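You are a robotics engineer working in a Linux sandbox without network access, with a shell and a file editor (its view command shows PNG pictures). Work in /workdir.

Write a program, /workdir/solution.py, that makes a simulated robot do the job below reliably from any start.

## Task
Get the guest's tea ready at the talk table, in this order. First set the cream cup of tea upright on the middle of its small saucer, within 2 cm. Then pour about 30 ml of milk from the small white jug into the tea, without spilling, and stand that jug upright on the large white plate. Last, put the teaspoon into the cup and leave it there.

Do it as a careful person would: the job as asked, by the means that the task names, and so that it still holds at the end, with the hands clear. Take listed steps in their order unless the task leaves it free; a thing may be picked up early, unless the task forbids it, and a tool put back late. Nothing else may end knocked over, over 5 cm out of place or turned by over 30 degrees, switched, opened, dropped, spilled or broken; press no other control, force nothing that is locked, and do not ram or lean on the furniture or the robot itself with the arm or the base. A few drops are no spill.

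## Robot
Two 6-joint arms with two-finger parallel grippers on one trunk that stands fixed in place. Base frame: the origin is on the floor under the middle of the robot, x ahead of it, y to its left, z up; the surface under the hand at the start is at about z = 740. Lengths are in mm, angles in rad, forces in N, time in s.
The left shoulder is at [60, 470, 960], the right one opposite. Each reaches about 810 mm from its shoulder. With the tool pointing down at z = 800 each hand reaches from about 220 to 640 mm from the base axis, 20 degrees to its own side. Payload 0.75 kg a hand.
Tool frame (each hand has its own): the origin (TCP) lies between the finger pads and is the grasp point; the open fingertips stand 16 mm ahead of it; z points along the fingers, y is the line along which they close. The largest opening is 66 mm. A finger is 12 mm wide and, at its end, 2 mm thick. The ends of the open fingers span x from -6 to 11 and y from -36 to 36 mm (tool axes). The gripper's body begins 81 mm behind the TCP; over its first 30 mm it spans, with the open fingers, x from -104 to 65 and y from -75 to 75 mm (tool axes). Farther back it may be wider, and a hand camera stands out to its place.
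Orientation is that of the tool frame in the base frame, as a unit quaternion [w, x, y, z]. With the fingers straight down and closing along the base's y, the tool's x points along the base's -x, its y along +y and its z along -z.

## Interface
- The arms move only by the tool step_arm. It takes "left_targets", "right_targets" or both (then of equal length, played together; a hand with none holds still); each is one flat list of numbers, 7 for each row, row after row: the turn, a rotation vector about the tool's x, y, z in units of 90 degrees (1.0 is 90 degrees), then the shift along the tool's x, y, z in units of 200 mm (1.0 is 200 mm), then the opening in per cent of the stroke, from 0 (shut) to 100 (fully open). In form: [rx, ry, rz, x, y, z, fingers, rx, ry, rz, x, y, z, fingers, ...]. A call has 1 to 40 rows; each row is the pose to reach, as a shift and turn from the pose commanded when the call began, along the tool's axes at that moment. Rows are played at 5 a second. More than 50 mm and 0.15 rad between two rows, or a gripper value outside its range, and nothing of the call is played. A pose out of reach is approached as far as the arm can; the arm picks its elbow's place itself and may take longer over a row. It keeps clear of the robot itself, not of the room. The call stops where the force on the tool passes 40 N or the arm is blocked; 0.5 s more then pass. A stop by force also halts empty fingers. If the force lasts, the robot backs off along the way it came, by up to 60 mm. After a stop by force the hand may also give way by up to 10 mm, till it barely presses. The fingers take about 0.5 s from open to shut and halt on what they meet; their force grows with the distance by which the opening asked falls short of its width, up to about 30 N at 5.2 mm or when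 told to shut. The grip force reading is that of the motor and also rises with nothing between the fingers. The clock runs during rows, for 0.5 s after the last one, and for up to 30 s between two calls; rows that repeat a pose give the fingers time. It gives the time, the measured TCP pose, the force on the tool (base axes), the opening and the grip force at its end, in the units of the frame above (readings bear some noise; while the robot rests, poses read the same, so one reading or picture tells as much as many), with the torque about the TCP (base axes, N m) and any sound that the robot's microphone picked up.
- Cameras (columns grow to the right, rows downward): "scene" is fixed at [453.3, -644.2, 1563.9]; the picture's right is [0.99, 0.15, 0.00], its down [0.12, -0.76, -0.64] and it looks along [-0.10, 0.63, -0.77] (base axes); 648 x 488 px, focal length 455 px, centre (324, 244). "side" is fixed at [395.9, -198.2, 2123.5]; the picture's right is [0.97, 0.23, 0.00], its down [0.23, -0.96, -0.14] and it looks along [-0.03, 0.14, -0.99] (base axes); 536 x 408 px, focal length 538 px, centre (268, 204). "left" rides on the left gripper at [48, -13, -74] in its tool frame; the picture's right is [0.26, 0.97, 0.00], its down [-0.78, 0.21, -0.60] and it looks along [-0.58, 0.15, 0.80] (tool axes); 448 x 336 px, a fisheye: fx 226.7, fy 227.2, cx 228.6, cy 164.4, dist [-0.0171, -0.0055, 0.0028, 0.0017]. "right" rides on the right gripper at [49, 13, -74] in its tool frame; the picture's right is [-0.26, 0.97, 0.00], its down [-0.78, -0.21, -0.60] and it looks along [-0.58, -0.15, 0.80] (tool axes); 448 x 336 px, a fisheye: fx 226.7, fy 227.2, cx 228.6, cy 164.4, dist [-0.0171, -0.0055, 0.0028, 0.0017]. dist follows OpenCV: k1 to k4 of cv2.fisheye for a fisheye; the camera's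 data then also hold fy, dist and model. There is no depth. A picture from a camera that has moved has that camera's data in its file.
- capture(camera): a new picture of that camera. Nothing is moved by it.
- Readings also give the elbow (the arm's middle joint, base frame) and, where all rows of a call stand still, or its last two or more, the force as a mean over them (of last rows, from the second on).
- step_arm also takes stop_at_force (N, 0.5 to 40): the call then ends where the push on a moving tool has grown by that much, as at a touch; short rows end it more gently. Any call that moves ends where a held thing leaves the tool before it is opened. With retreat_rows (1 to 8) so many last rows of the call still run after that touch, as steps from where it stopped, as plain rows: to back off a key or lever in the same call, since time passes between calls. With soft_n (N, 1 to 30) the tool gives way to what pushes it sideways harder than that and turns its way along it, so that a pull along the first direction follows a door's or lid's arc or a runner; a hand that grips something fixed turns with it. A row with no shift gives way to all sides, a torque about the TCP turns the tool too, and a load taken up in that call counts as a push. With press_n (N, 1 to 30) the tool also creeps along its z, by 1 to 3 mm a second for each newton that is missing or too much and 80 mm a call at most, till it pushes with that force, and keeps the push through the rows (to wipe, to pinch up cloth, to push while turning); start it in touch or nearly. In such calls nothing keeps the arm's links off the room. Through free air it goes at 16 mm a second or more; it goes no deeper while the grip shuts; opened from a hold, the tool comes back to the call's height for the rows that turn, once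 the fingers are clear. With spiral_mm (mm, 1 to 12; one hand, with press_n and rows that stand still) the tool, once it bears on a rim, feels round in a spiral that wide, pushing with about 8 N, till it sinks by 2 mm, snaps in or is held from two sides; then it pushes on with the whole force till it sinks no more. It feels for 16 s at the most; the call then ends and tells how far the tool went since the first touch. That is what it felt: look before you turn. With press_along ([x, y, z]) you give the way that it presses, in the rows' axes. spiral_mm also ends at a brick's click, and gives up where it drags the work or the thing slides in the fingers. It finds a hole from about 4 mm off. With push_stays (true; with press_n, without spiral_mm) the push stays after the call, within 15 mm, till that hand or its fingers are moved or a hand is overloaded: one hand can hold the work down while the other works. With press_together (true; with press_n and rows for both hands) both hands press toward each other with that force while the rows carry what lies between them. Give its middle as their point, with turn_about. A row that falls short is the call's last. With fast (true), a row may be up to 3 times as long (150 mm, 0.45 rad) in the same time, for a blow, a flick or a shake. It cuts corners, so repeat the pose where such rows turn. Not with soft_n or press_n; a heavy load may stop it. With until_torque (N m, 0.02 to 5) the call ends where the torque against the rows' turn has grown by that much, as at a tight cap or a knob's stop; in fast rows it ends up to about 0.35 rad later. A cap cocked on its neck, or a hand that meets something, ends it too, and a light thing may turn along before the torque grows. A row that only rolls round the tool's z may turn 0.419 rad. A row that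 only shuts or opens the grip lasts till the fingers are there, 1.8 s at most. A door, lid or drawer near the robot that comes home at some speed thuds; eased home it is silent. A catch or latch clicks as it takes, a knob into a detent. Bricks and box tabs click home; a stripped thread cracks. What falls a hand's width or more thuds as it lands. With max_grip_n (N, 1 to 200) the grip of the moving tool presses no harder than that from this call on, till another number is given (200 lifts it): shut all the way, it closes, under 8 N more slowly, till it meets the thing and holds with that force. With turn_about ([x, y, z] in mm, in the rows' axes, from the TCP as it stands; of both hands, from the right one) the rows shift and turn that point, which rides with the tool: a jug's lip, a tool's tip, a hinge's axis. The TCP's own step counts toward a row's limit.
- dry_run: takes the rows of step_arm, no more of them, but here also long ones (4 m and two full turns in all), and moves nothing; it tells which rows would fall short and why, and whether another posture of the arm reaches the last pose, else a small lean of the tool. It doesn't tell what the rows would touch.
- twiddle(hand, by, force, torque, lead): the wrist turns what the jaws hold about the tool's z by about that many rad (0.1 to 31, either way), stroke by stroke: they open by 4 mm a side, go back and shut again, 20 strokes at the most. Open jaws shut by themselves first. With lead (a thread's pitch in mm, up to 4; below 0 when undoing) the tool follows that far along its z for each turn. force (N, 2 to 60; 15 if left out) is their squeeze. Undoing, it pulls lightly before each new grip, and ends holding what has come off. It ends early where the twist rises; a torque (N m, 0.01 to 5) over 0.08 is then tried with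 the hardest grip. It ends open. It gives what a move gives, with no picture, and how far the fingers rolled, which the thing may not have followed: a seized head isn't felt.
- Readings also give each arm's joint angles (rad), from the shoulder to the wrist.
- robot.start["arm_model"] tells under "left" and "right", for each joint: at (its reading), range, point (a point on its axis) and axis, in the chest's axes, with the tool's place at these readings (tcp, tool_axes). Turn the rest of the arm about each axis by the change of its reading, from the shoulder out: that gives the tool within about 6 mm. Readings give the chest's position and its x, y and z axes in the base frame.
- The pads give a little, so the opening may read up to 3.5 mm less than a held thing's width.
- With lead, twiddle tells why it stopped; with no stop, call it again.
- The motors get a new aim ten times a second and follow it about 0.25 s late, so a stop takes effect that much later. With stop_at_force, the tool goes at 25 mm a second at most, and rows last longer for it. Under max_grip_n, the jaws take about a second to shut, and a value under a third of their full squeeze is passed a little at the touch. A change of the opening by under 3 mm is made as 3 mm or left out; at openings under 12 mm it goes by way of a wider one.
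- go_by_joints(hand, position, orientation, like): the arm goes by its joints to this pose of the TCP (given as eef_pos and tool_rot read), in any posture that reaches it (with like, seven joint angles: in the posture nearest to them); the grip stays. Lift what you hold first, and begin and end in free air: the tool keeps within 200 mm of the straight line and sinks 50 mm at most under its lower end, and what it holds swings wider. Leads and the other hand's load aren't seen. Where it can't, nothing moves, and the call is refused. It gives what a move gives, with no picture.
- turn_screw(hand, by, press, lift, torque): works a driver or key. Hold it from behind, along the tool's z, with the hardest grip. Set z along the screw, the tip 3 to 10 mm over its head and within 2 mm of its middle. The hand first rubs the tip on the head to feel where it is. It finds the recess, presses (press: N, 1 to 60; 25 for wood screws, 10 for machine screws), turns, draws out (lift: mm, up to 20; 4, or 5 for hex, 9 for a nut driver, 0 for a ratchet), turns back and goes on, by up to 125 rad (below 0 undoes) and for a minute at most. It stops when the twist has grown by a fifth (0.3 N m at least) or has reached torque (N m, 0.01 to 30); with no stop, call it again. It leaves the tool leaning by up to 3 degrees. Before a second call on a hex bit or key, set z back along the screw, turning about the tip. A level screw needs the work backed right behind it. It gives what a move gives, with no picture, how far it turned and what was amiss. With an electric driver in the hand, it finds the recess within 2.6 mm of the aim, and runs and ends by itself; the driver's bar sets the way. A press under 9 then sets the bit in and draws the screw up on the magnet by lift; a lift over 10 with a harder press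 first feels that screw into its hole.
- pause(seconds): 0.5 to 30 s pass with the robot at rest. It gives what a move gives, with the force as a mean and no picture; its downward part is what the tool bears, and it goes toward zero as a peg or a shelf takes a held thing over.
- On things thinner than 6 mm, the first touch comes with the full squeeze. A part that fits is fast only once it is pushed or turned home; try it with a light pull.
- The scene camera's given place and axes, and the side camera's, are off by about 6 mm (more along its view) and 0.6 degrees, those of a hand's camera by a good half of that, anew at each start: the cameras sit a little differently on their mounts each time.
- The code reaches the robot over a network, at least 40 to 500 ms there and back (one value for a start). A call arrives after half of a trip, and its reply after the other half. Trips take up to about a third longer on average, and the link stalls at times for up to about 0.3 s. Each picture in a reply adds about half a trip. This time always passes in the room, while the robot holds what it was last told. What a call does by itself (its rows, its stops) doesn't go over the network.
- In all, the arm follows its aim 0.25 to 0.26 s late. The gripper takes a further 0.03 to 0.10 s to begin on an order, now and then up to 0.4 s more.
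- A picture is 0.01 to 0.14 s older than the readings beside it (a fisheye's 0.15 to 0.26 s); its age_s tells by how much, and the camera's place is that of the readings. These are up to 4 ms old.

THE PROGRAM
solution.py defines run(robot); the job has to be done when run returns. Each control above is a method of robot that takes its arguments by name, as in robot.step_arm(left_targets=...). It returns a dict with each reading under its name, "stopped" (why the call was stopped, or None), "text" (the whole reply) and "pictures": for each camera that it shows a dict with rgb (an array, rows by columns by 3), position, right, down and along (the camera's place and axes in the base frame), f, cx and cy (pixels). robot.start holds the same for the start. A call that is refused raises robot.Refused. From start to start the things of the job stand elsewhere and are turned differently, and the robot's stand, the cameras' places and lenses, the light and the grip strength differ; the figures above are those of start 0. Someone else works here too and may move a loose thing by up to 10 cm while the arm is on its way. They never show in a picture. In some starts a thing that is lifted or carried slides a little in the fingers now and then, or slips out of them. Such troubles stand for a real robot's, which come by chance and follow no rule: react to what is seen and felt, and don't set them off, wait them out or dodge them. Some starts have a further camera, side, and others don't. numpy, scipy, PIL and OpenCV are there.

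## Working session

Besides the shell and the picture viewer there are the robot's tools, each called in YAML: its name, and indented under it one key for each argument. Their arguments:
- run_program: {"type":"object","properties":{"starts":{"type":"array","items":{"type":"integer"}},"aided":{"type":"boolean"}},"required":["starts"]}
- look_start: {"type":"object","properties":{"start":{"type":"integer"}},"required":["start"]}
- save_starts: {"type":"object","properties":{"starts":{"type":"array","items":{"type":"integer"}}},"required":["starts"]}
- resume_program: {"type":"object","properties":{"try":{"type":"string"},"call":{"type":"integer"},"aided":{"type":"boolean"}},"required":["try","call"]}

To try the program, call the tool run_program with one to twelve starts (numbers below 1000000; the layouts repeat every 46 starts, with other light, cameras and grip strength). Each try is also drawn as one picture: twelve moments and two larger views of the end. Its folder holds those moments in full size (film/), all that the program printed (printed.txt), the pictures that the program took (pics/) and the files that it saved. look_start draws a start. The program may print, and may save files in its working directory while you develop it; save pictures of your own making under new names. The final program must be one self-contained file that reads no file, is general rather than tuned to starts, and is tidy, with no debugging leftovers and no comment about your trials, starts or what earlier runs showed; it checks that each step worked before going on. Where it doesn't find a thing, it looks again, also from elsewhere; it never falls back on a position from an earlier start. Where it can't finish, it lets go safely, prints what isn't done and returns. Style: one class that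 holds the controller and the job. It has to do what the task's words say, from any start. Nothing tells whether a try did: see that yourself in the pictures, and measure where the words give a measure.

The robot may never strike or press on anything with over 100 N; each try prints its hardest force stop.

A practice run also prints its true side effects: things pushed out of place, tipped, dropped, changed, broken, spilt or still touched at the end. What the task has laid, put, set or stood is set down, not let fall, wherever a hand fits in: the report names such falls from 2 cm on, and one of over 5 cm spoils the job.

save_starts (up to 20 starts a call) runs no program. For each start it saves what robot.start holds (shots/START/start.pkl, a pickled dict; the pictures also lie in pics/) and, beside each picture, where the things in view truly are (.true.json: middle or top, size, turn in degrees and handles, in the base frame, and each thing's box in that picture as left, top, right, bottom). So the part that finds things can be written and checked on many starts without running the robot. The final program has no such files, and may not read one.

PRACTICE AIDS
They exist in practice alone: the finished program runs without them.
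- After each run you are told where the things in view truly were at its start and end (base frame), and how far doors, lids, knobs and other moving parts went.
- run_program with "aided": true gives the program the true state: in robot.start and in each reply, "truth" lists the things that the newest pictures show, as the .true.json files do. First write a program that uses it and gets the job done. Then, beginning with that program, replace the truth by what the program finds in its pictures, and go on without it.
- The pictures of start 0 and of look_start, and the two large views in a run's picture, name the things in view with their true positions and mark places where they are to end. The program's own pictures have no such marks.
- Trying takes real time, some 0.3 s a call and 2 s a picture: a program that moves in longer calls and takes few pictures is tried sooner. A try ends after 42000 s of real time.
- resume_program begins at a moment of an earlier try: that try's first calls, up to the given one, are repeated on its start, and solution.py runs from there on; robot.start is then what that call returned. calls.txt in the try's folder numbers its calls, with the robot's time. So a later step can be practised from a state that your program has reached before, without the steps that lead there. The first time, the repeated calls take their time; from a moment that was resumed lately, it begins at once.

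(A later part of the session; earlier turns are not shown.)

```bash
cd /workdir; wc -l src/*.py; ls runs | tail -8
```

```text
  121 src/a_geom.py
  180 src/b_vision.py
  102 src/c_shapes.py
  194 src/d_arm.py
  105 src/d_grips.py
  325 src/e_estimate.py
  115 src/e_find.py
  181 src/f_motion.py
  150 src/g_plan.py
  247 src/h_job.py
 1720 total
014_start4
015_start12
016_start12
017_start4
017_start7
018_start4
019_start4
019_start7
```

```bash
cd /workdir; cat src/h_job.py
```

```text
    # ------------------------------------------------------------ taking and setting down

    def gripping(self, name):
        low, high = GRASPS[name].widths
        return low <= self.width(self.holder(name)) <= high

    def check_hold(self, name):
        """Look at a held thing, so that its place in the fingers is known again."""
        self.look(self.holder(name))
        if not self.gripping(name):
            raise Hitch(f"the {name} left the fingers")

    def pick(self, name, plan):
        hand, planned = plan.hand, self.where(name)

        def above(height):
            return lifted(self.where(name), height) @ plan.grasp

        self.park(other_than(hand))
        self.travel(hand, above(HOVER), within=6)
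        for height, pace in ((LIFT, 10), (0, 6)):
            if not self.confirm(name, hand, *self.fixed) or self.moved(name, planned) > NEAR:
                raise Hitch(f"the {name} is not where it was seen")
            if height:
                self.set_grip(hand, GRASPS[name].opening)
            self.straight(hand, above(height), pace=pace, within=1.5)
        self.look(hand)
        self.settle(hand, above(0), 2.0)
        self.set_grip(hand, 0)
        self.assume(name, inverse(self.where(hand)) @ self.where(name), spread(1, 1), hand)
        if not self.gripping(name):
            raise Hitch(f"the fingers missed the {name}")
        self.arms[hand].load = GRASPS[name].mass
        self.straight(hand, lifted(self.where(hand), LIFT), pace=6, within=6)
        self.check_hold(name)

    def move_held(self, name, place, **options):
        self.straight(self.holder(name), place @ inverse(self.value[name]), **options)

    def carry(self, name, way):
        self.follow(self.holder(name), way.path, pace=14)
        self.check_hold(name)

    def let_go(self, name, place, deviation):
        """Open the fingers and draw them back from a thing that now rests near place."""
        hand = self.holder(name)
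        self.assume(name, place, deviation)
        self.arms[hand].load = 0.0
        self.set_grip(hand, GRASPS[name].opening)
        self.withdraw(hand)

    def upright(self, name, z):
        T = self.where(name)
        return pose(rot_z(heading(T[:3, 0])), [*T[:2, 3], z])

    def set_down(self, name, place):
        hand = self.holder(name)
        self.move_held(name, lifted(place, 8), pace=6, within=2.5)
        self.check_hold(name)
        for depth in (1.5, 4, 7):
            self.move_held(name, lifted(place, -depth), pace=4, within=None)
            self.check_hold(name)
            if self.where(name)[2, 3] < place[2, 3] + 2.5:
                break
        self.let_go(name, self.upright(name, place[2, 3]), spread([1, 1, 5], [4, 4, 1]))
        self.look(hand)
        self.park(hand)

    def bring(self, name, goal, *later):
        """Get the thing to the goal's first step, if need be by way of a stop on the table."""
        for _ in range(4):
            self.seek(goal.on)
            if not self.holder(name):
                self.seek(name)
                plans = [self.plan(name, goal, *later), later and self.plan(name, goal)]
                self.pick(name, self.or_relay(name, goal, safest(plans, 2)))
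            self.look_around()
            aim = self.where(goal.on)[:3, 3]
            way = self.or_relay(name, goal, self.way_to(name, self.where(name), goal))
            self.carry(name, way)
            if way.goal is not goal:
                self.set_down(name, way.steps[-1])
                continue
            self.seek(goal.on, self.holder(name))
            shift = self.where(goal.on)[:3, 3] - aim
            if norm(shift) < NEAR:
                return shifted(way.steps, shift)
        raise Hitch(f"the {name} did not get to the {goal.on}")

    # ------------------------------------------------------------ the job

    def seated(self, name):
        seat = self.steps_of(SEATS[name])[0, -1]
        return not self.holder(name) and norm((self.where(name) - seat)[:3, 3]) < 12

    def seat(self, name):
        """Stand the cup on the middle of the saucer, or the jug on the plate."""
        goal = SEATS[name]
        if name not in self.value or goal.on not in self.value or not self.seated(name):
            self.set_down(name, self.bring(name, goal)[-1])
        self.seek(name)
        self.seek(goal.on)
        if not self.seated(name):
            raise Hitch(f"the {name} is off its {goal.on}")

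    def tea_level(self, view, eye):
        """Height of the tea where it meets the far wall, seen from eye in the cup's frame."""
        z, around = np.arange(34, 66, 0.1), heading(-eye[:3, 3]) + np.linspace(-54, 54, 55) * DEG
        wall = (TEA_RADIUS * level(around) + z[:, None, None] * UP).reshape(-1, 3)
        uv, to_jug = project(view.picture, eye, wall), inverse(self.where("jug")) @ self.where("cup")
        seen = (in_sight(view, uv) & through_mouth(wall, eye[:3, 3], 4.5)
                & ~behind(self.shapes["jug"], apply(to_jug, wall), apply(to_jug, eye[:3, 3]), 8))
        colours = sample(blur(view.rgb, 0.5), uv.reshape(len(z), -1, 2))
        colours = np.ma.array(colours, mask=np.repeat(~seen, 3))
        steps = colours[16:] - colours[:-16]
        change = norm(np.ma.median(steps, 1).filled(0)) * (steps[..., 0].count(1) > 10)
        z, peak = z[8:-8], change.argmax()
        if change[peak] < 7:
            raise Hitch("the tea's level cannot be seen")
        weight = np.maximum(change - 0.6 * change[peak], 0) * (np.abs(z - z[peak]) < 2.5)
        return weight @ z / weight.sum()

    def tilt_jug(self, steps, end, pace):
        """Tilt the jug along the pouring steps, from where it truly is."""
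        hand, jug = self.holder("jug"), self.where("jug")
        share = np.clip(np.linspace(pour_tilt(jug), end, 12), 0, POUR_TILTS[-1]) / POUR_TILTS[1]
        index = np.minimum(share.astype(int), len(steps) - 2)
        poses = [nudged(steps[i], part * twist_between(steps[i], steps[i + 1]))
                 for i, part in zip(index, share - index)]
        astray = twist_between(poses[0], jug)
        poses = [nudged(T, left * astray) for T, left in zip(poses, np.linspace(1, 0, len(poses)))]
        self.follow(hand, solve_arm(hand, poses @ inverse(self.value["jug"])), pace=pace, within=9)

    def pour_watched(self, steps, watcher):
        """Tilt in small steps, while the other hand's camera reads how far the tea has risen.

        Stirred-up tea reads high, so the last word has a reading at rest.
        """
        first = self.look(watcher, after=1.5)
        seen_from = inverse(self.where("cup")) @ self.where(f"{watcher} camera")
        self.shapes["cup"] = cup_shape()

        def measure(after):
            self.doubt_grip("jug", 1, 0.5)
            view = self.look(watcher, after)
            if view.match.get("cup", 0) < HELD_MATCH:
                raise Hitch("the cup is not to be seen")
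            if view.match.get("jug", 0) < MATCH or not self.gripping("jug"):
                self.check_hold("jug")
            drift = inverse(stated_pose(first.picture)) @ stated_pose(view.picture)
            height = self.tea_level(view, seen_from @ drift)
            self.tea_before = self.tea_before or height
            self.poured = (height - self.tea_before) * ML_PER_MM

        measure(0)
        deepest = DRY_TILT
        for _ in range(3):
            while self.poured < MILK - 1.5 and deepest < POUR_TILTS[-1] - DEG:
                aim = deepest + np.clip((MILK - self.poured) / ML_PER_RAD, 0.8 * DEG, 4 * DEG)
                self.tilt_jug(steps, aim, 6)
                measure(2.5 if self.poured > 3 else 1.0)
                self.poured -= min(RIPPLE_ML, 0.25 * self.poured)
                deepest = max(deepest + 0.4 * DEG, pour_tilt(self.where("jug")))
            self.tilt_jug(steps, DRY_TILT, 12)
            measure(2.5)
            if self.poured > MILK - 4.5:
                break

    def pour_milk(self):
        steps = self.bring("jug", POURING, SEATS["jug"])
        hand, watcher = self.holder("jug"), other_than(self.holder("jug"))
        try:
            self.tilt_jug(steps, DRY_TILT, 12)
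            self.check_hold("jug")
            pour = np.nan_to_num(solve_arm(hand, steps @ inverse(self.value["jug"])))
            if not self.go_to_any(watcher, self.tea_viewpoints(watcher, pour)):
                raise Hitch("no camera can watch the tea")
            self.pour_watched(steps, watcher)
        finally:
            if self.gripping("jug"):
                if pour_tilt(self.where("jug")) > DRY_TILT + 4 * DEG:
                    self.tilt_jug(steps, DRY_TILT, 12)
                self.park(watcher)
                self.tilt_jug(steps, 0, 14)
        self.check_hold("jug")
        if self.poured < MILK - 6:
            raise Hitch(f"only {self.poured:.0f} ml of milk went into the tea")

    def add_spoon(self):
        steps = self.bring("spoon", DIPPING)
        hand = self.holder("spoon")
        self.move_held("spoon", steps[0], pace=7, within=3)
        self.move_held("spoon", steps[-1], pace=7, within=None)
        if not self.gripping("spoon"):
            raise Hitch("the spoon left the fingers")
        leaning = rot_z(heading(steps[-1, :3, 0])) @ rot_y(52 * DEG)
        tip = apply(steps[-1], SPOON_TIP) + 6 * level(heading(steps[-1, :3, 0])) - 3 * UP
        self.let_go("spoon", pose(leaning, tip - leaning @ SPOON_TIP), spread([20, 20, 20], 8))
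        seen = any(self.look(camera).match.get("spoon", 0) > MATCH for camera in (hand, *self.fixed))
        self.park(hand)
        if not seen:
            self.forget("spoon")
            raise Hitch("the spoon is not to be seen in the cup")

    def recover(self):
        """Open a hand that has lost its thing, lift one that has not, and park the free hands."""
        for hand in HANDS:
            for name in self.held_by(hand):
                if not self.gripping(name):
                    self.let_go(name, self.upright(name, TABLE + 2), spread([3, 3, 12], [12, 12, 3]))
                elif self.clearance(hand, self.joints(hand)[None])[0] < 15:
                    self.follow(hand, rising(hand, self.joints(hand), 20), pace=6, within=10)
            if not self.held_by(hand):
                self.park(hand)

    def attempt(self, step):
        for self.setbacks in range(5):
            try:
                if self.setbacks:
                    self.recover()
                return step()
            except Hitch as hitch:
                reason = hitch
        raise Unfinished(reason)

    def put_things_down(self):
        for name in [name for hand in HANDS for name in self.held_by(hand)]:
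            way = self.way_to(name, self.where(name), self.bare_table(name))
            if way:
                self.carry(name, way)
            self.set_down(name, way.steps[-1] if way else self.upright(name, TABLE))

    def run(self):
        steps = {"set the cup on its saucer": lambda: self.seat("cup"),
                 "pour 30 ml of milk into the tea": self.pour_milk,
                 "stand the jug on the plate": lambda: self.seat("jug"),
                 "put the spoon into the cup": self.add_spoon}
        try:
            self.attempt(self.survey)
            for words, step in list(steps.items()):
                self.attempt(step)
                del steps[words]
        except Unfinished as reason:
            with suppress(Unfinished):
                self.attempt(lambda: (self.recover(), self.put_things_down()))
            print(f"Not done, as {reason}: {'; '.join(steps)}.")
```

```bash
cd /workdir; cat src/g_plan.py
```

```text
    # ------------------------------------------------------------ planning

    def ranked(self, costs):
        """Indices by rising cost; after each setback, other options get a chance."""
        return np.argsort(costs + self.random.uniform(0, 0.01 + 0.08 * self.setbacks, len(costs)))

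    def viewpoints(self, hand, target, distances, elevation, others, marks):
        """Postures that show the target past the other arm's postures, the best first.

        Of the marks, given from the target with x along the view, most must be in sight.
        """
        mount = self.value[f"{hand} camera"]
        azimuth, dip, roll, far = grid(np.arange(36) * 10 * DEG,
                                       elevation + np.array([-22, -18, -13, -7, 0, 8, 16]) * DEG,
                                       np.arange(8) * 45 * DEG, distances)
        sight, ray = pointing(azimuth, dip) @ rot_z(roll), unit(mount[:3, 2] + UP)
        R = sight @ rot(unit(np.cross(ray, UP)) * np.arccos(ray[2]))
        eyes = target - far[:, None] * sight[:, :, 2]
        q = solve_arm(hand, pose(R, eyes - R @ mount[:3, 3]))
        cost = (far / 60 + 4 * np.abs(dip - elevation) + 0.3 * np.abs(np.sin(roll))
                + 0.2 * np.abs(np.nan_to_num(q) - self.joints(hand)).sum(1) + stretched(q, 0.1))
        order = np.argsort(cost)
        obstacles = cKDTree(self.cloud(other_than(hand), others).reshape(-1, 3))
        for i in order[joint_margin(q[order]) > 0.02]:
            rays = np.linspace(apply(pose(rot_z(azimuth[i]), target), marks), eyes[i], 21)
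            aside = obstacles.query(rays, distance_upper_bound=30)[0]
            shown = (aside > np.clip(0.09 * norm(rays - rays[0]), 8, 25)).all(0).mean()
            if shown > 0.6 and self.clearance(hand, q[[i]])[0] > 20:
                apart = obstacles.query(self.cloud(hand, q[i]), distance_upper_bound=70)[0].min()
                if apart > 38:
                    yield Record(posture=q[i], risk=max(far[i] - 250, 0) / 3
                                 + 40 * max(0.85 - shown, 0) + max(60 - apart, 0) / 2)

    def tea_viewpoints(self, watcher, pour):
        far_wall = TEA_RADIUS * level(np.linspace(-36, 36, 9) * DEG) + (TEA_LEVEL - 76) * UP
        found = self.viewpoints(watcher, self.where("cup")[:3, 3] + 80 * UP,
                                [170, 205, 250, 300, 360, 430], 43 * DEG,
                                pour[POUR_TILTS > DRY_TILT - DEG], far_wall)
        return sorted(islice(found, 12), key=lambda viewpoint: viewpoint.risk)

    def go_to_any(self, hand, viewpoints):
        for viewpoint in islice(viewpoints, 12):
            path = self.route(hand, viewpoint.posture)
            if path is not None:
                self.follow(hand, path, within=12)
                return True
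        return False

    def vantage(self, hand, target, elevation):
        return self.go_to_any(hand, self.viewpoints(hand, target, [260, 320, 400, 480], elevation,
                                                    self.joints(other_than(hand)), [0 * UP]))

    def steps_of(self, goal, hand=None):
        """The goal's options in place. A pour leaves the watching hand room, and spares a far arm."""
        place = self.where(goal.on)[:3, 3]
        if not goal.watched:
            return shifted(goal.steps, place)
        side = heading(goal.steps[:, -1, :3, 3]) - heading(shoulder(other_than(hand)) - place)
        steps, home = goal.steps[np.abs(wrap(side)) > 15 * DEG], (shoulder(hand) - place) * [1, 1, 0]
        across = steps[..., :3, 1]
        nearer = np.interp(norm(home), [630, 680], [0, 14]) * (across @ unit(home))
        return shifted(steps, place + across * nearer[..., None])

    def way_to(self, name, start, goal, margin=-0.04, gap=2):
        """The easiest of the goal's options for a held thing: the path there, and its steps."""
        def way(i):
            views = self.tea_viewpoints(other_than(hand), q[i]) if goal.watched else [Record(risk=0)]
            route = views and self.carry_route(name, start, steps[i, 0])
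            return route and Record(path=route.path, steps=steps[i], goal=goal, risk=route.risk
                                    + views[0].risk + strain_risk(np.vstack([route.path, q[i]]), load))

        hand, grasp, load = self.holder(name), inverse(self.value[name]), GRASPS[name].mass
        steps = self.steps_of(goal, hand)
        q = solve_arm(hand, steps @ grasp)
        ease = path_margin(q, load)
        effort = np.abs(np.nan_to_num(q[:, 0] - solve_arm(hand, start @ grasp))).sum(1)
        return safest((way(i) for i in self.ranked(0.04 * effort - np.minimum(ease, 0.3))
                       if ease[i] > margin
                       and self.clearance(hand, q[i], 12, goal.touching).min() > gap), 6)

    def plan(self, name, *goals):
        """A hand and a grasp that take the standing thing through each goal in turn."""
        def tried(plan):
            with self.supposing(name, inverse(plan.hanging), plan.hand):
                start, plan.risk = descent[1], 0
                for goal in goals:
                    way = self.way_to(name, start, goal, SPARE, 7)
                    if not way:
                        return None
                    start, plan.risk = way.steps[0], plan.risk + way.risk
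            return plan

        family, descent = GRASPS[name], lifted(self.where(name), [HOVER, LIFT, 0])
        plans, costs = [], []
        for hand in HANDS:
            ease = reach_of(hand, descent[None], family.poses, family.mass)[:, 0]
            for goal in goals:
                reach = reach_of(hand, self.steps_of(goal, hand), family.hanging[ease > 0], family.mass)
                ease[ease > 0] = np.minimum(ease[ease > 0], reach.max(1) - SPARE)
            for i in np.flatnonzero(ease > 0):
                plans.append(Record(hand=hand, grasp=family.poses[i], hanging=family.hanging[i]))
                costs.append(family.costs[i] - min(ease[i], 0.3))
        return safest((tried(plan) for plan in map(plans.__getitem__, self.ranked(costs))
                       if self.clearance(plan.hand, solve_arm(plan.hand, descent @ plan.grasp),
                                         family.opening, [name]).min() > 8), 30)

    def bare_table(self, name):
        """The goal of standing the thing anywhere on the free middle of the table."""
        gaps = np.min([gap_to(self.shapes[other], self.where(other), FREE_SPOTS + 15 * UP)
                       for other in self.known() if other != name], 0)
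        spots = FREE_SPOTS[gaps > min(norm(skin(self.shapes[name])[:, :2]).max() + 15, gaps.max() - 1)]
        return goal_at(None, np.concatenate([shifted(ON_TABLE.steps, spot) for spot in spots]),
                       ON_TABLE.touching)

    def relay(self, name, goal):
        """The way, or else the plan, to a stop on the table from where a new grasp reaches the goal."""
        def ease(hand, steps):
            """How easily one grasp serves both each stop and these steps."""
            able = reach_of(hand, steps, family.hanging, family.mass).max(1, keepdims=True)
            return np.minimum(reach_of(hand, stops, family.poses[able[:, 0] > 0], family.mass),
                              able[able[:, 0] > 0]).max(0, initial=-1)

        def tried(i):
            stop = goal_at(None, stops[[i]], ON_TABLE.touching)
            with self.supposing(name, stops[i, -1]):
                onward = self.plan(name, goal)
            there = onward and (self.way_to(name, here, stop) if holder else self.plan(name, stop))
            if there:
                there.risk += onward.risk
            return there

        family, holder, here = GRASPS[name], self.holder(name), self.where(name)
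        stops = self.bare_table(name).steps
        arriving = ([reach_of(holder, stops, inverse(self.value[name])[None], family.mass)[0]]
                    if holder else [ease(hand, here[None, None]) for hand in HANDS])
        leaving = [ease(hand, self.steps_of(goal, hand)) for hand in HANDS]
        both = np.minimum(np.minimum(np.max(arriving, 0), np.max(leaving, 0)), 0.25)
        order = self.ranked(norm(stops[:, -1, :3, 3] - here[:3, 3]) / 5000 - both)
        return safest(map(tried, order[both[order] > 0][::3]), 12)

    def or_relay(self, name, goal, direct):
        """The direct way or plan, unless one by way of a stop is clearly safer."""
        if not direct or direct.risk > RELAY_RISK:
            relay = self.relay(name, goal)
            if relay and (not direct or relay.risk + RELAY_RISK < direct.risk):
                return relay
        if not direct:
            raise Hitch(f"no hand can take the {name} to the {goal.on}")
        return direct
```

```bash
cd /workdir; cat src/d_arm.py src/d_grips.py
```

```text
# ---------------------------------------------------------------- the arms

HANDS = {"left": -1.0, "right": 1.0}
UPPER_ARM = np.array([60.0, 0.0, 300.0])
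FOREARM, WRIST_TO_TCP = 300.0, 199.8
JOINTS_LOW = np.array([-1.5, -1.0, 0.78, -2.6, 0.25, -2.85])
JOINTS_HIGH = np.array([2.2, 1.12, 2.7, 2.6, 2.08, 2.85])
MOMENT_EASY, MOMENT_HIGH = 11.9, 12.85


def other_than(hand):
    return "left" if hand == "right" else "right"


def shoulder(hand):
    return np.array([60.0, -470.0 * HANDS[hand], 960.0])


def parked(hand):
    """Out of the other arm's way and of the fixed cameras' view of the table."""
    return pose(pointing(-20 * DEG * HANDS[hand], 90 * DEG), [255, -560 * HANDS[hand], 1030])


def arm_frames(hand, q):
    """The tool's pose, and each joint's axis and a point on it."""
    side = HANDS[hand]
    upper = rot_z(side * q[..., 0]) @ rot_y(q[..., 1])
    fore = upper @ rot_y(q[..., 2] - np.pi / 2) @ rot_x(side * q[..., 3])
    tool = fore @ rot_y(q[..., 4]) @ rot_x(side * q[..., 5]) @ rot_y(np.pi / 2)
    elbow = shoulder(hand) + upper @ UPPER_ARM
    wrist = elbow + FOREARM * fore[..., 0]
    base = shoulder(hand) + 0 * elbow
    axes = [side * UP + 0 * elbow, upper[..., 1], upper[..., 1],
            side * fore[..., 0], fore[..., 1], side * tool[..., 2]]
    return (pose(tool, wrist + WRIST_TO_TCP * tool[..., 2]), np.stack(axes, -2),
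            np.stack([base, base, elbow, wrist, wrist, wrist], -2))


def tool_pose(hand, q):
    return arm_frames(hand, q)[0]


def solve_arm(hand, T):
    """Joint angles for the tool's pose with the wrist bent down; NaN where out of reach."""
    side, upper = HANDS[hand], norm(UPPER_ARM)
    wrist = T[..., :3, 3] - WRIST_TO_TCP * T[..., :3, 2] - shoulder(hand)
    waist, far = heading(wrist), norm(wrist)
    rise = np.arcsin(wrist[..., 2] / far)
    far = np.where(far < upper + FOREARM, far, np.nan)
    lift = np.arccos((upper ** 2 + far ** 2 - FOREARM ** 2) / (2 * upper * far)) + rise
    dip = np.arccos((FOREARM ** 2 + far ** 2 - upper ** 2) / (2 * FOREARM * far)) - rise
    lean = np.arctan2(UPPER_ARM[2], UPPER_ARM[0]) - lift
    M = transposed(rot_z(waist) @ rot_y(dip)) @ T[..., :3, :3] @ rot_y(-np.pi / 2)
    return np.stack([side * waist, lean, dip - lean + np.pi / 2,
                     side * np.arctan2(M[..., 1, 0], -M[..., 2, 0]),
                     np.arccos(np.clip(M[..., 0, 0], -1, 1)),
                     side * np.arctan2(M[..., 0, 1], M[..., 0, 2])], -1)


def shoulder_moment(q, load):
    """What the arm's own weight and a load in kg put on the shoulder, in N m."""
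    lean, dip = q[..., 1], q[..., 1] + q[..., 2] - np.pi / 2
    elbow = UPPER_ARM[0] * np.cos(lean) + UPPER_ARM[2] * np.sin(lean)
    wrist = elbow + FOREARM * np.cos(dip)
    ahead = np.cos(dip) * np.cos(q[..., 4]) - np.sin(dip) * np.sin(q[..., 4]) * np.cos(q[..., 3])
    return 9.81e-3 * (0.9 * (elbow + 1.5 * wrist + 80 * ahead) + load * (wrist + WRIST_TO_TCP * ahead))


def joint_margin(q, load=0.0):
    """Room to the nearest joint limit or to the most that the shoulder can lift, in rad."""
    room = np.minimum(q - JOINTS_LOW, JOINTS_HIGH - q) * [1, 1, 0.6, 1, 1, 1]
    strength = 0.25 * (MOMENT_HIGH - shoulder_moment(q, load))
    return np.nan_to_num(np.minimum(room.min(-1), strength), nan=-9)


def path_margin(q, load=0.0):
    """The least joint margin along each path; negative where the wrist would flip."""
    jump = np.nan_to_num(np.abs(np.diff(q, axis=-2))).max((-1, -2), initial=0)
    return np.where(jump < 0.7, joint_margin(q, load).min(-1), -9)


def joint_lags(q, load):
    """How far weight and friction leave each joint off its command, turning back and forward."""
    moment = shoulder_moment(q, load)
    return DEG * np.array([[0.18, 0.2 + 0.26 * moment, 0.7, 0.15, 0.3, 0.15],
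                           [-0.17, 0.04 * moment, -0.2, -0.23, -0.15, -0.3]])


def stretched(q, load):
    """Whether friction would read as a collision if shoulder and elbow turned opposite ways."""
    return q[..., 2] < 0.97 + 0.4 * load


def resampled(path, run, along):
    return np.stack([np.interp(along, run, q) for q in path.T], 1)


def stairs(hand, path, load):
    """The path in legs; a stretched arm rises by one of shoulder and elbow, then sinks by the other."""
    step, far = np.diff(path, axis=0), stretched(path, load)
    opposed = (step[:, 1] * step[:, 2] < 0) & (far[:-1] | far[1:])
    legs, done = [], 0
    for first, last in np.flatnonzero(np.diff(np.r_[0, opposed, 0])).reshape(-1, 2):
        rise = (np.abs(path[last] - path[first])[1:3] * [2 * FOREARM, FOREARM]).min()
        if rise > 3:
            q = resampled(path, range(len(path)), np.linspace(first, last, 2 * int(rise / 25) + 3))
            tops = q[1::2].copy()
            tops[:, 1:3] = np.minimum(q[:-1:2], q[2::2])[:, 1:3]
            T, _, points = arm_frames(hand, q[1::2])
            q[1::2] = solve_arm(hand, shifted(T, (arm_frames(hand, tops)[2] - points)[:, -1]))
            legs += [path[done:first + 1], *np.stack([q[:-1], q[1:]], 1)]
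            done = last
    return [leg for leg in [*legs, path[done:]] if len(leg) > 1]


def slab(sections, spacing):
    """Points on a body given by rectangles: rows of z, x from, x to, y from, y to."""
    sections = np.array(sections, float)
    spans = np.ptp(sections[:, 0]), np.ptp(sections[:, 1:3]), np.ptp(sections[:, 3:])
    w, u, v = grid(*[np.linspace(0, 1, int(span / spacing) + 2) for span in spans])
    z = sections[0, 0] + w * spans[0]
    x0, x1, y0, y1 = [np.interp(z, sections[:, 0], column) for column in sections[:, 1:].T]
    on_face = (w % 1 == 0) | (u % 1 == 0) | (v % 1 == 0)
    return np.c_[x0 + u * (x1 - x0), y0 + v * (y1 - y0), z][on_face]


def finger_parts(width, spacing):
    """Convex parts of both fingers, in the tool's frame."""
    sections = [[-81, -26, 18, 7, 26], [-56, -27, 19, 7, 26], [-47, -25, 27, 6.5, 26],
                [-36, -21, 20, 5, 23], [-8, -11, 13, 2.5, 13], [17, -2, 8, 0, 2.3]]
    parts = [slab(sections[i:j], spacing) + [0, width / 2, 0] for i, j in ((0, 4), (3, 6))]
    return parts + [part * [1, -1, 1] for part in parts]


def finger_shape(width):
    """The finger edges that a hand's own camera sees against the room."""
    outer = CubicSpline([0, 0.5, 1], [[8, 2.2, 16.9], [12.9, 13.1, -8], [17.5, 22.2, -30]])
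    edges = [outer(np.linspace(1, 0.05, 38)), np.linspace([7.1, 0, 16.9], [-0.8, 0, 16.9], 10),
             np.linspace([-2.1, 0.1, 15.8], [-25.9, 6.7, -50], 59)]
    return thing([0, 1], [0, 0], [band((edge + [0, width / 2, 0]) * [1, side, 1], 0, (side,), (1,))
                                  for side in (1, -1) for edge in edges])


HAND_PARTS = [slab([[-111, -30, 30, -75, 75], [-81, -30, 30, -75, 75]], 25),
              slab([[-115, -104, 0, -40, 40], [-78, -104, 0, -40, 40]], 25),
              slab([[-125, 20, 68, -35, 35], [-68, 30, 68, -35, 35]], 25),
              slab([[-225, -35, 35, -35, 35], [-111, -45, 45, -45, 45]], 35)]
LINK = slab([[0, -35, 35, -35, 35], [300, -35, 35, -35, 35]], 40)


def arm_parts(hand, q):
    """Convex parts of the arm behind the fingers, in the base frame."""
    T, axes, points = arm_frames(hand, q)
    parts = [apply(T, part) for part in HAND_PARTS]
    for joint in (1, 2):
        along = unit(points[..., joint + 1, :] - points[..., joint, :])
        R = np.stack([np.cross(axes[..., joint, :], along), axes[..., joint, :], along], -1)
        parts.append(apply(pose(R, points[..., joint, :]), LINK))
    return parts


def stride(hand, path):
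    """Length of each step of a joint path, a rad of turn counting as 300 mm."""
    T = tool_pose(hand, path)
    turn = norm(rot_vector(transposed(T[:-1, :3, :3]) @ T[1:, :3, :3]))
    joint = np.abs(np.diff(path, axis=0)).max(1)
    return np.maximum(norm(np.diff(T[:, :3, 3], axis=0)), 300 * np.maximum(turn, joint))


def blend(A, B, count=12):
    """Poses along the straight way from A to B."""
    twist = twist_between(A, B)
    return np.array([nudged(A, share * twist) for share in np.linspace(0, 1, count)])


def rising(hand, q, by):
    """The joint path straight up, or up and toward the shoulder where the arm is too short."""
    T = tool_pose(hand, q)
    inward = level(heading(shoulder(hand) - T[:3, 3]))
    for back in (0, 0.3, 0.8):
        path = solve_arm(hand, blend(T, shifted(T, by * (UP + back * inward)), 6))
        if joint_margin(path).min() >= min(0, joint_margin(q)) - 0.05:
            return path
    return q[None]


def gap_to_room(points):
    """Distance from the table, the robot's own platform and whatever stands at the ends."""
    x, y, z = np.moveaxis(points, -1, 0)
    platform = np.maximum(x - 182, z - 836)
    ends = np.maximum(np.maximum(450 - np.abs(y), 400 - x), z - 990)
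    return np.minimum(z - TABLE, np.minimum(platform, ends))


# ---------------------------------------------------------------- grasps and goals
# Grasps are tool poses in a thing's frame; all are entered and left from straight above.
# A goal is a table of a carried thing's poses, options by steps, set at another thing's place.

PAD = np.array([3.0, 0.0, 17.0])
LIFT, HOVER = 30.0, 65.0
DRY_TILT = 35 * DEG
POUR_TILTS = np.arange(0, 71, 5) * DEG


def lifted(T, heights):
    return shifted(T, np.multiply.outer(heights, UP))


def pinches(turns, tips, sags, costs, **hold):
    """Grasps with the fingertips at tips, as made and as they are once the thing hangs."""
    turns = np.concatenate([turns, turns @ rot_z(np.pi)])
    tips, sags = np.vstack([tips, tips]), np.vstack([sags, sags])
    hanging = Rotation.from_rotvec(sags).as_matrix() @ turns
    return Record(poses=pose(turns, tips - turns @ PAD), hanging=pose(hanging, tips - hanging @ PAD),
                  costs=np.tile(costs, 2), **hold)


def wall_pinches(radius, rim, sectors, leans, **hold):
    """One finger inside the vessel and one outside; the more they lean, the less deep."""
    around, lean = grid(np.r_[sectors, -sectors] * DEG, np.unique(np.r_[leans, -leans]) * DEG)
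    depth, along = np.interp(np.abs(lean), [25 * DEG, 45 * DEG], [20, 14]), level(around + np.pi / 2)
    tips = (radius * level(around) + np.outer(rim - depth, UP)
            + along * (depth * np.tan(lean) / 2)[:, None])
    return pinches(pointing(around + np.pi / 2, np.pi / 2 - lean), tips, 4.5 * DEG * along,
                   0.5 * (np.abs(lean) - 15 * DEG) ** 2, widths=(2.0, 10.0), **hold)


def stem_pinches():
    """Across the spoon's handle, with the fingertips just clear of the table."""
    lean, roll = grid(np.arange(-40, 41, 10) * DEG, np.array([-10, 0, 10]) * DEG)
    tips = np.c_[-28 + 0 * lean, 0 * lean, 0.8 + 5 * np.abs(np.sin(lean)) + 5 * np.abs(roll)]
    return pinches(rot_x(roll) @ pointing(0 * lean, np.pi / 2 - lean), tips, 0 * tips,
                   0.5 * lean ** 2 + 2 * np.abs(roll), widths=(1.5, 9.5), opening=24, mass=0.02)


def all_round(steps):
    return pose(rot_z(np.arange(24) * 15 * DEG))[:, None] @ steps


def goal_at(on, steps, touching=(), watched=False):
    return Record(on=on, steps=steps, touching=touching, watched=watched)


def standing_on(dish, hover, seat):
    return goal_at(dish, all_round(lifted(pose(), [hover, seat])), [dish])


def pouring():
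    """The jug from upright beside the cup through POUR_TILTS, its lip coming in over the rim."""
    tilts, out, up = np.array([[0, 12, 24, 36, 48, 60, 72], [86, 62, 38, 20, 13, 12, 12],
                               [50, 52, 52, 46, 36, 24, 15]])
    lip = PchipInterpolator(tilts * DEG, np.c_[out, 0 * out, CUP_RIM[1] + up])(POUR_TILTS)
    steps = pose(rot_y(-POUR_TILTS), lip - rot_y(-POUR_TILTS) @ LIP)
    belly, share = apply(steps, [0, 0, 32]), np.clip(2 - POUR_TILTS / DRY_TILT * 2, 0, 1)
    swung = [shifted(steps, apply(pose(rot_z(swing * share)), belly[:, None])[:, 0] - belly)
             for swing in np.array([0, -45, 45, -90, 90]) * DEG]
    return goal_at("cup", np.concatenate([all_round(steps) for steps in swung]), watched=True)


def dipping():
    """The spoon above the cup, and with its tip just off the bottom."""
    tips = np.array([[16, 0, CUP_RIM[1] + 18], [16, 0, 10]])
    steps = [all_round(pose(R, tips - R @ SPOON_TIP)) for R in rot_y(np.array([58, 66, 74]) * DEG)]
    return goal_at("cup", np.concatenate(steps), ["cup", "saucer"])


def reach_of(hand, steps, grasps, load):
    """Least joint margin along the steps, for each grasp and each option."""
    return path_margin(solve_arm(hand, steps @ grasps[:, None, None]), load)


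def strain_risk(q, load):
    return 120 * max(shoulder_moment(q, load).max() - MOMENT_EASY, 0) ** 2


def safest(options, count):
    """The least risky of so many options; the longer the search, the more risk ends it."""
    best = None
    for tried, option in enumerate(islice(options, count)):
        if option and (not best or option.risk < best.risk):
            best = option
        if best and best.risk <= 6 * tried + 2:
            break
    return best


def pour_tilt(jug):
    return np.arctan2(jug[2, 0], jug[2, 2])


GRASPS = dict(cup=wall_pinches(41.5, CUP_RIM[1], np.arange(40, 180, 10), np.r_[10:41:10, 45],
                               opening=30, mass=0.35),
              jug=wall_pinches(28.5, LIP[2], np.arange(40, 111, 10), np.r_[0:31:10, 35, 40],
                               opening=22, mass=0.37),
              spoon=stem_pinches())
SEATS = dict(cup=standing_on("saucer", 31, 5.0), jug=standing_on("plate", 35, 5.5))
POURING, DIPPING, ON_TABLE = pouring(), dipping(), standing_on(None, LIFT, 0)
```

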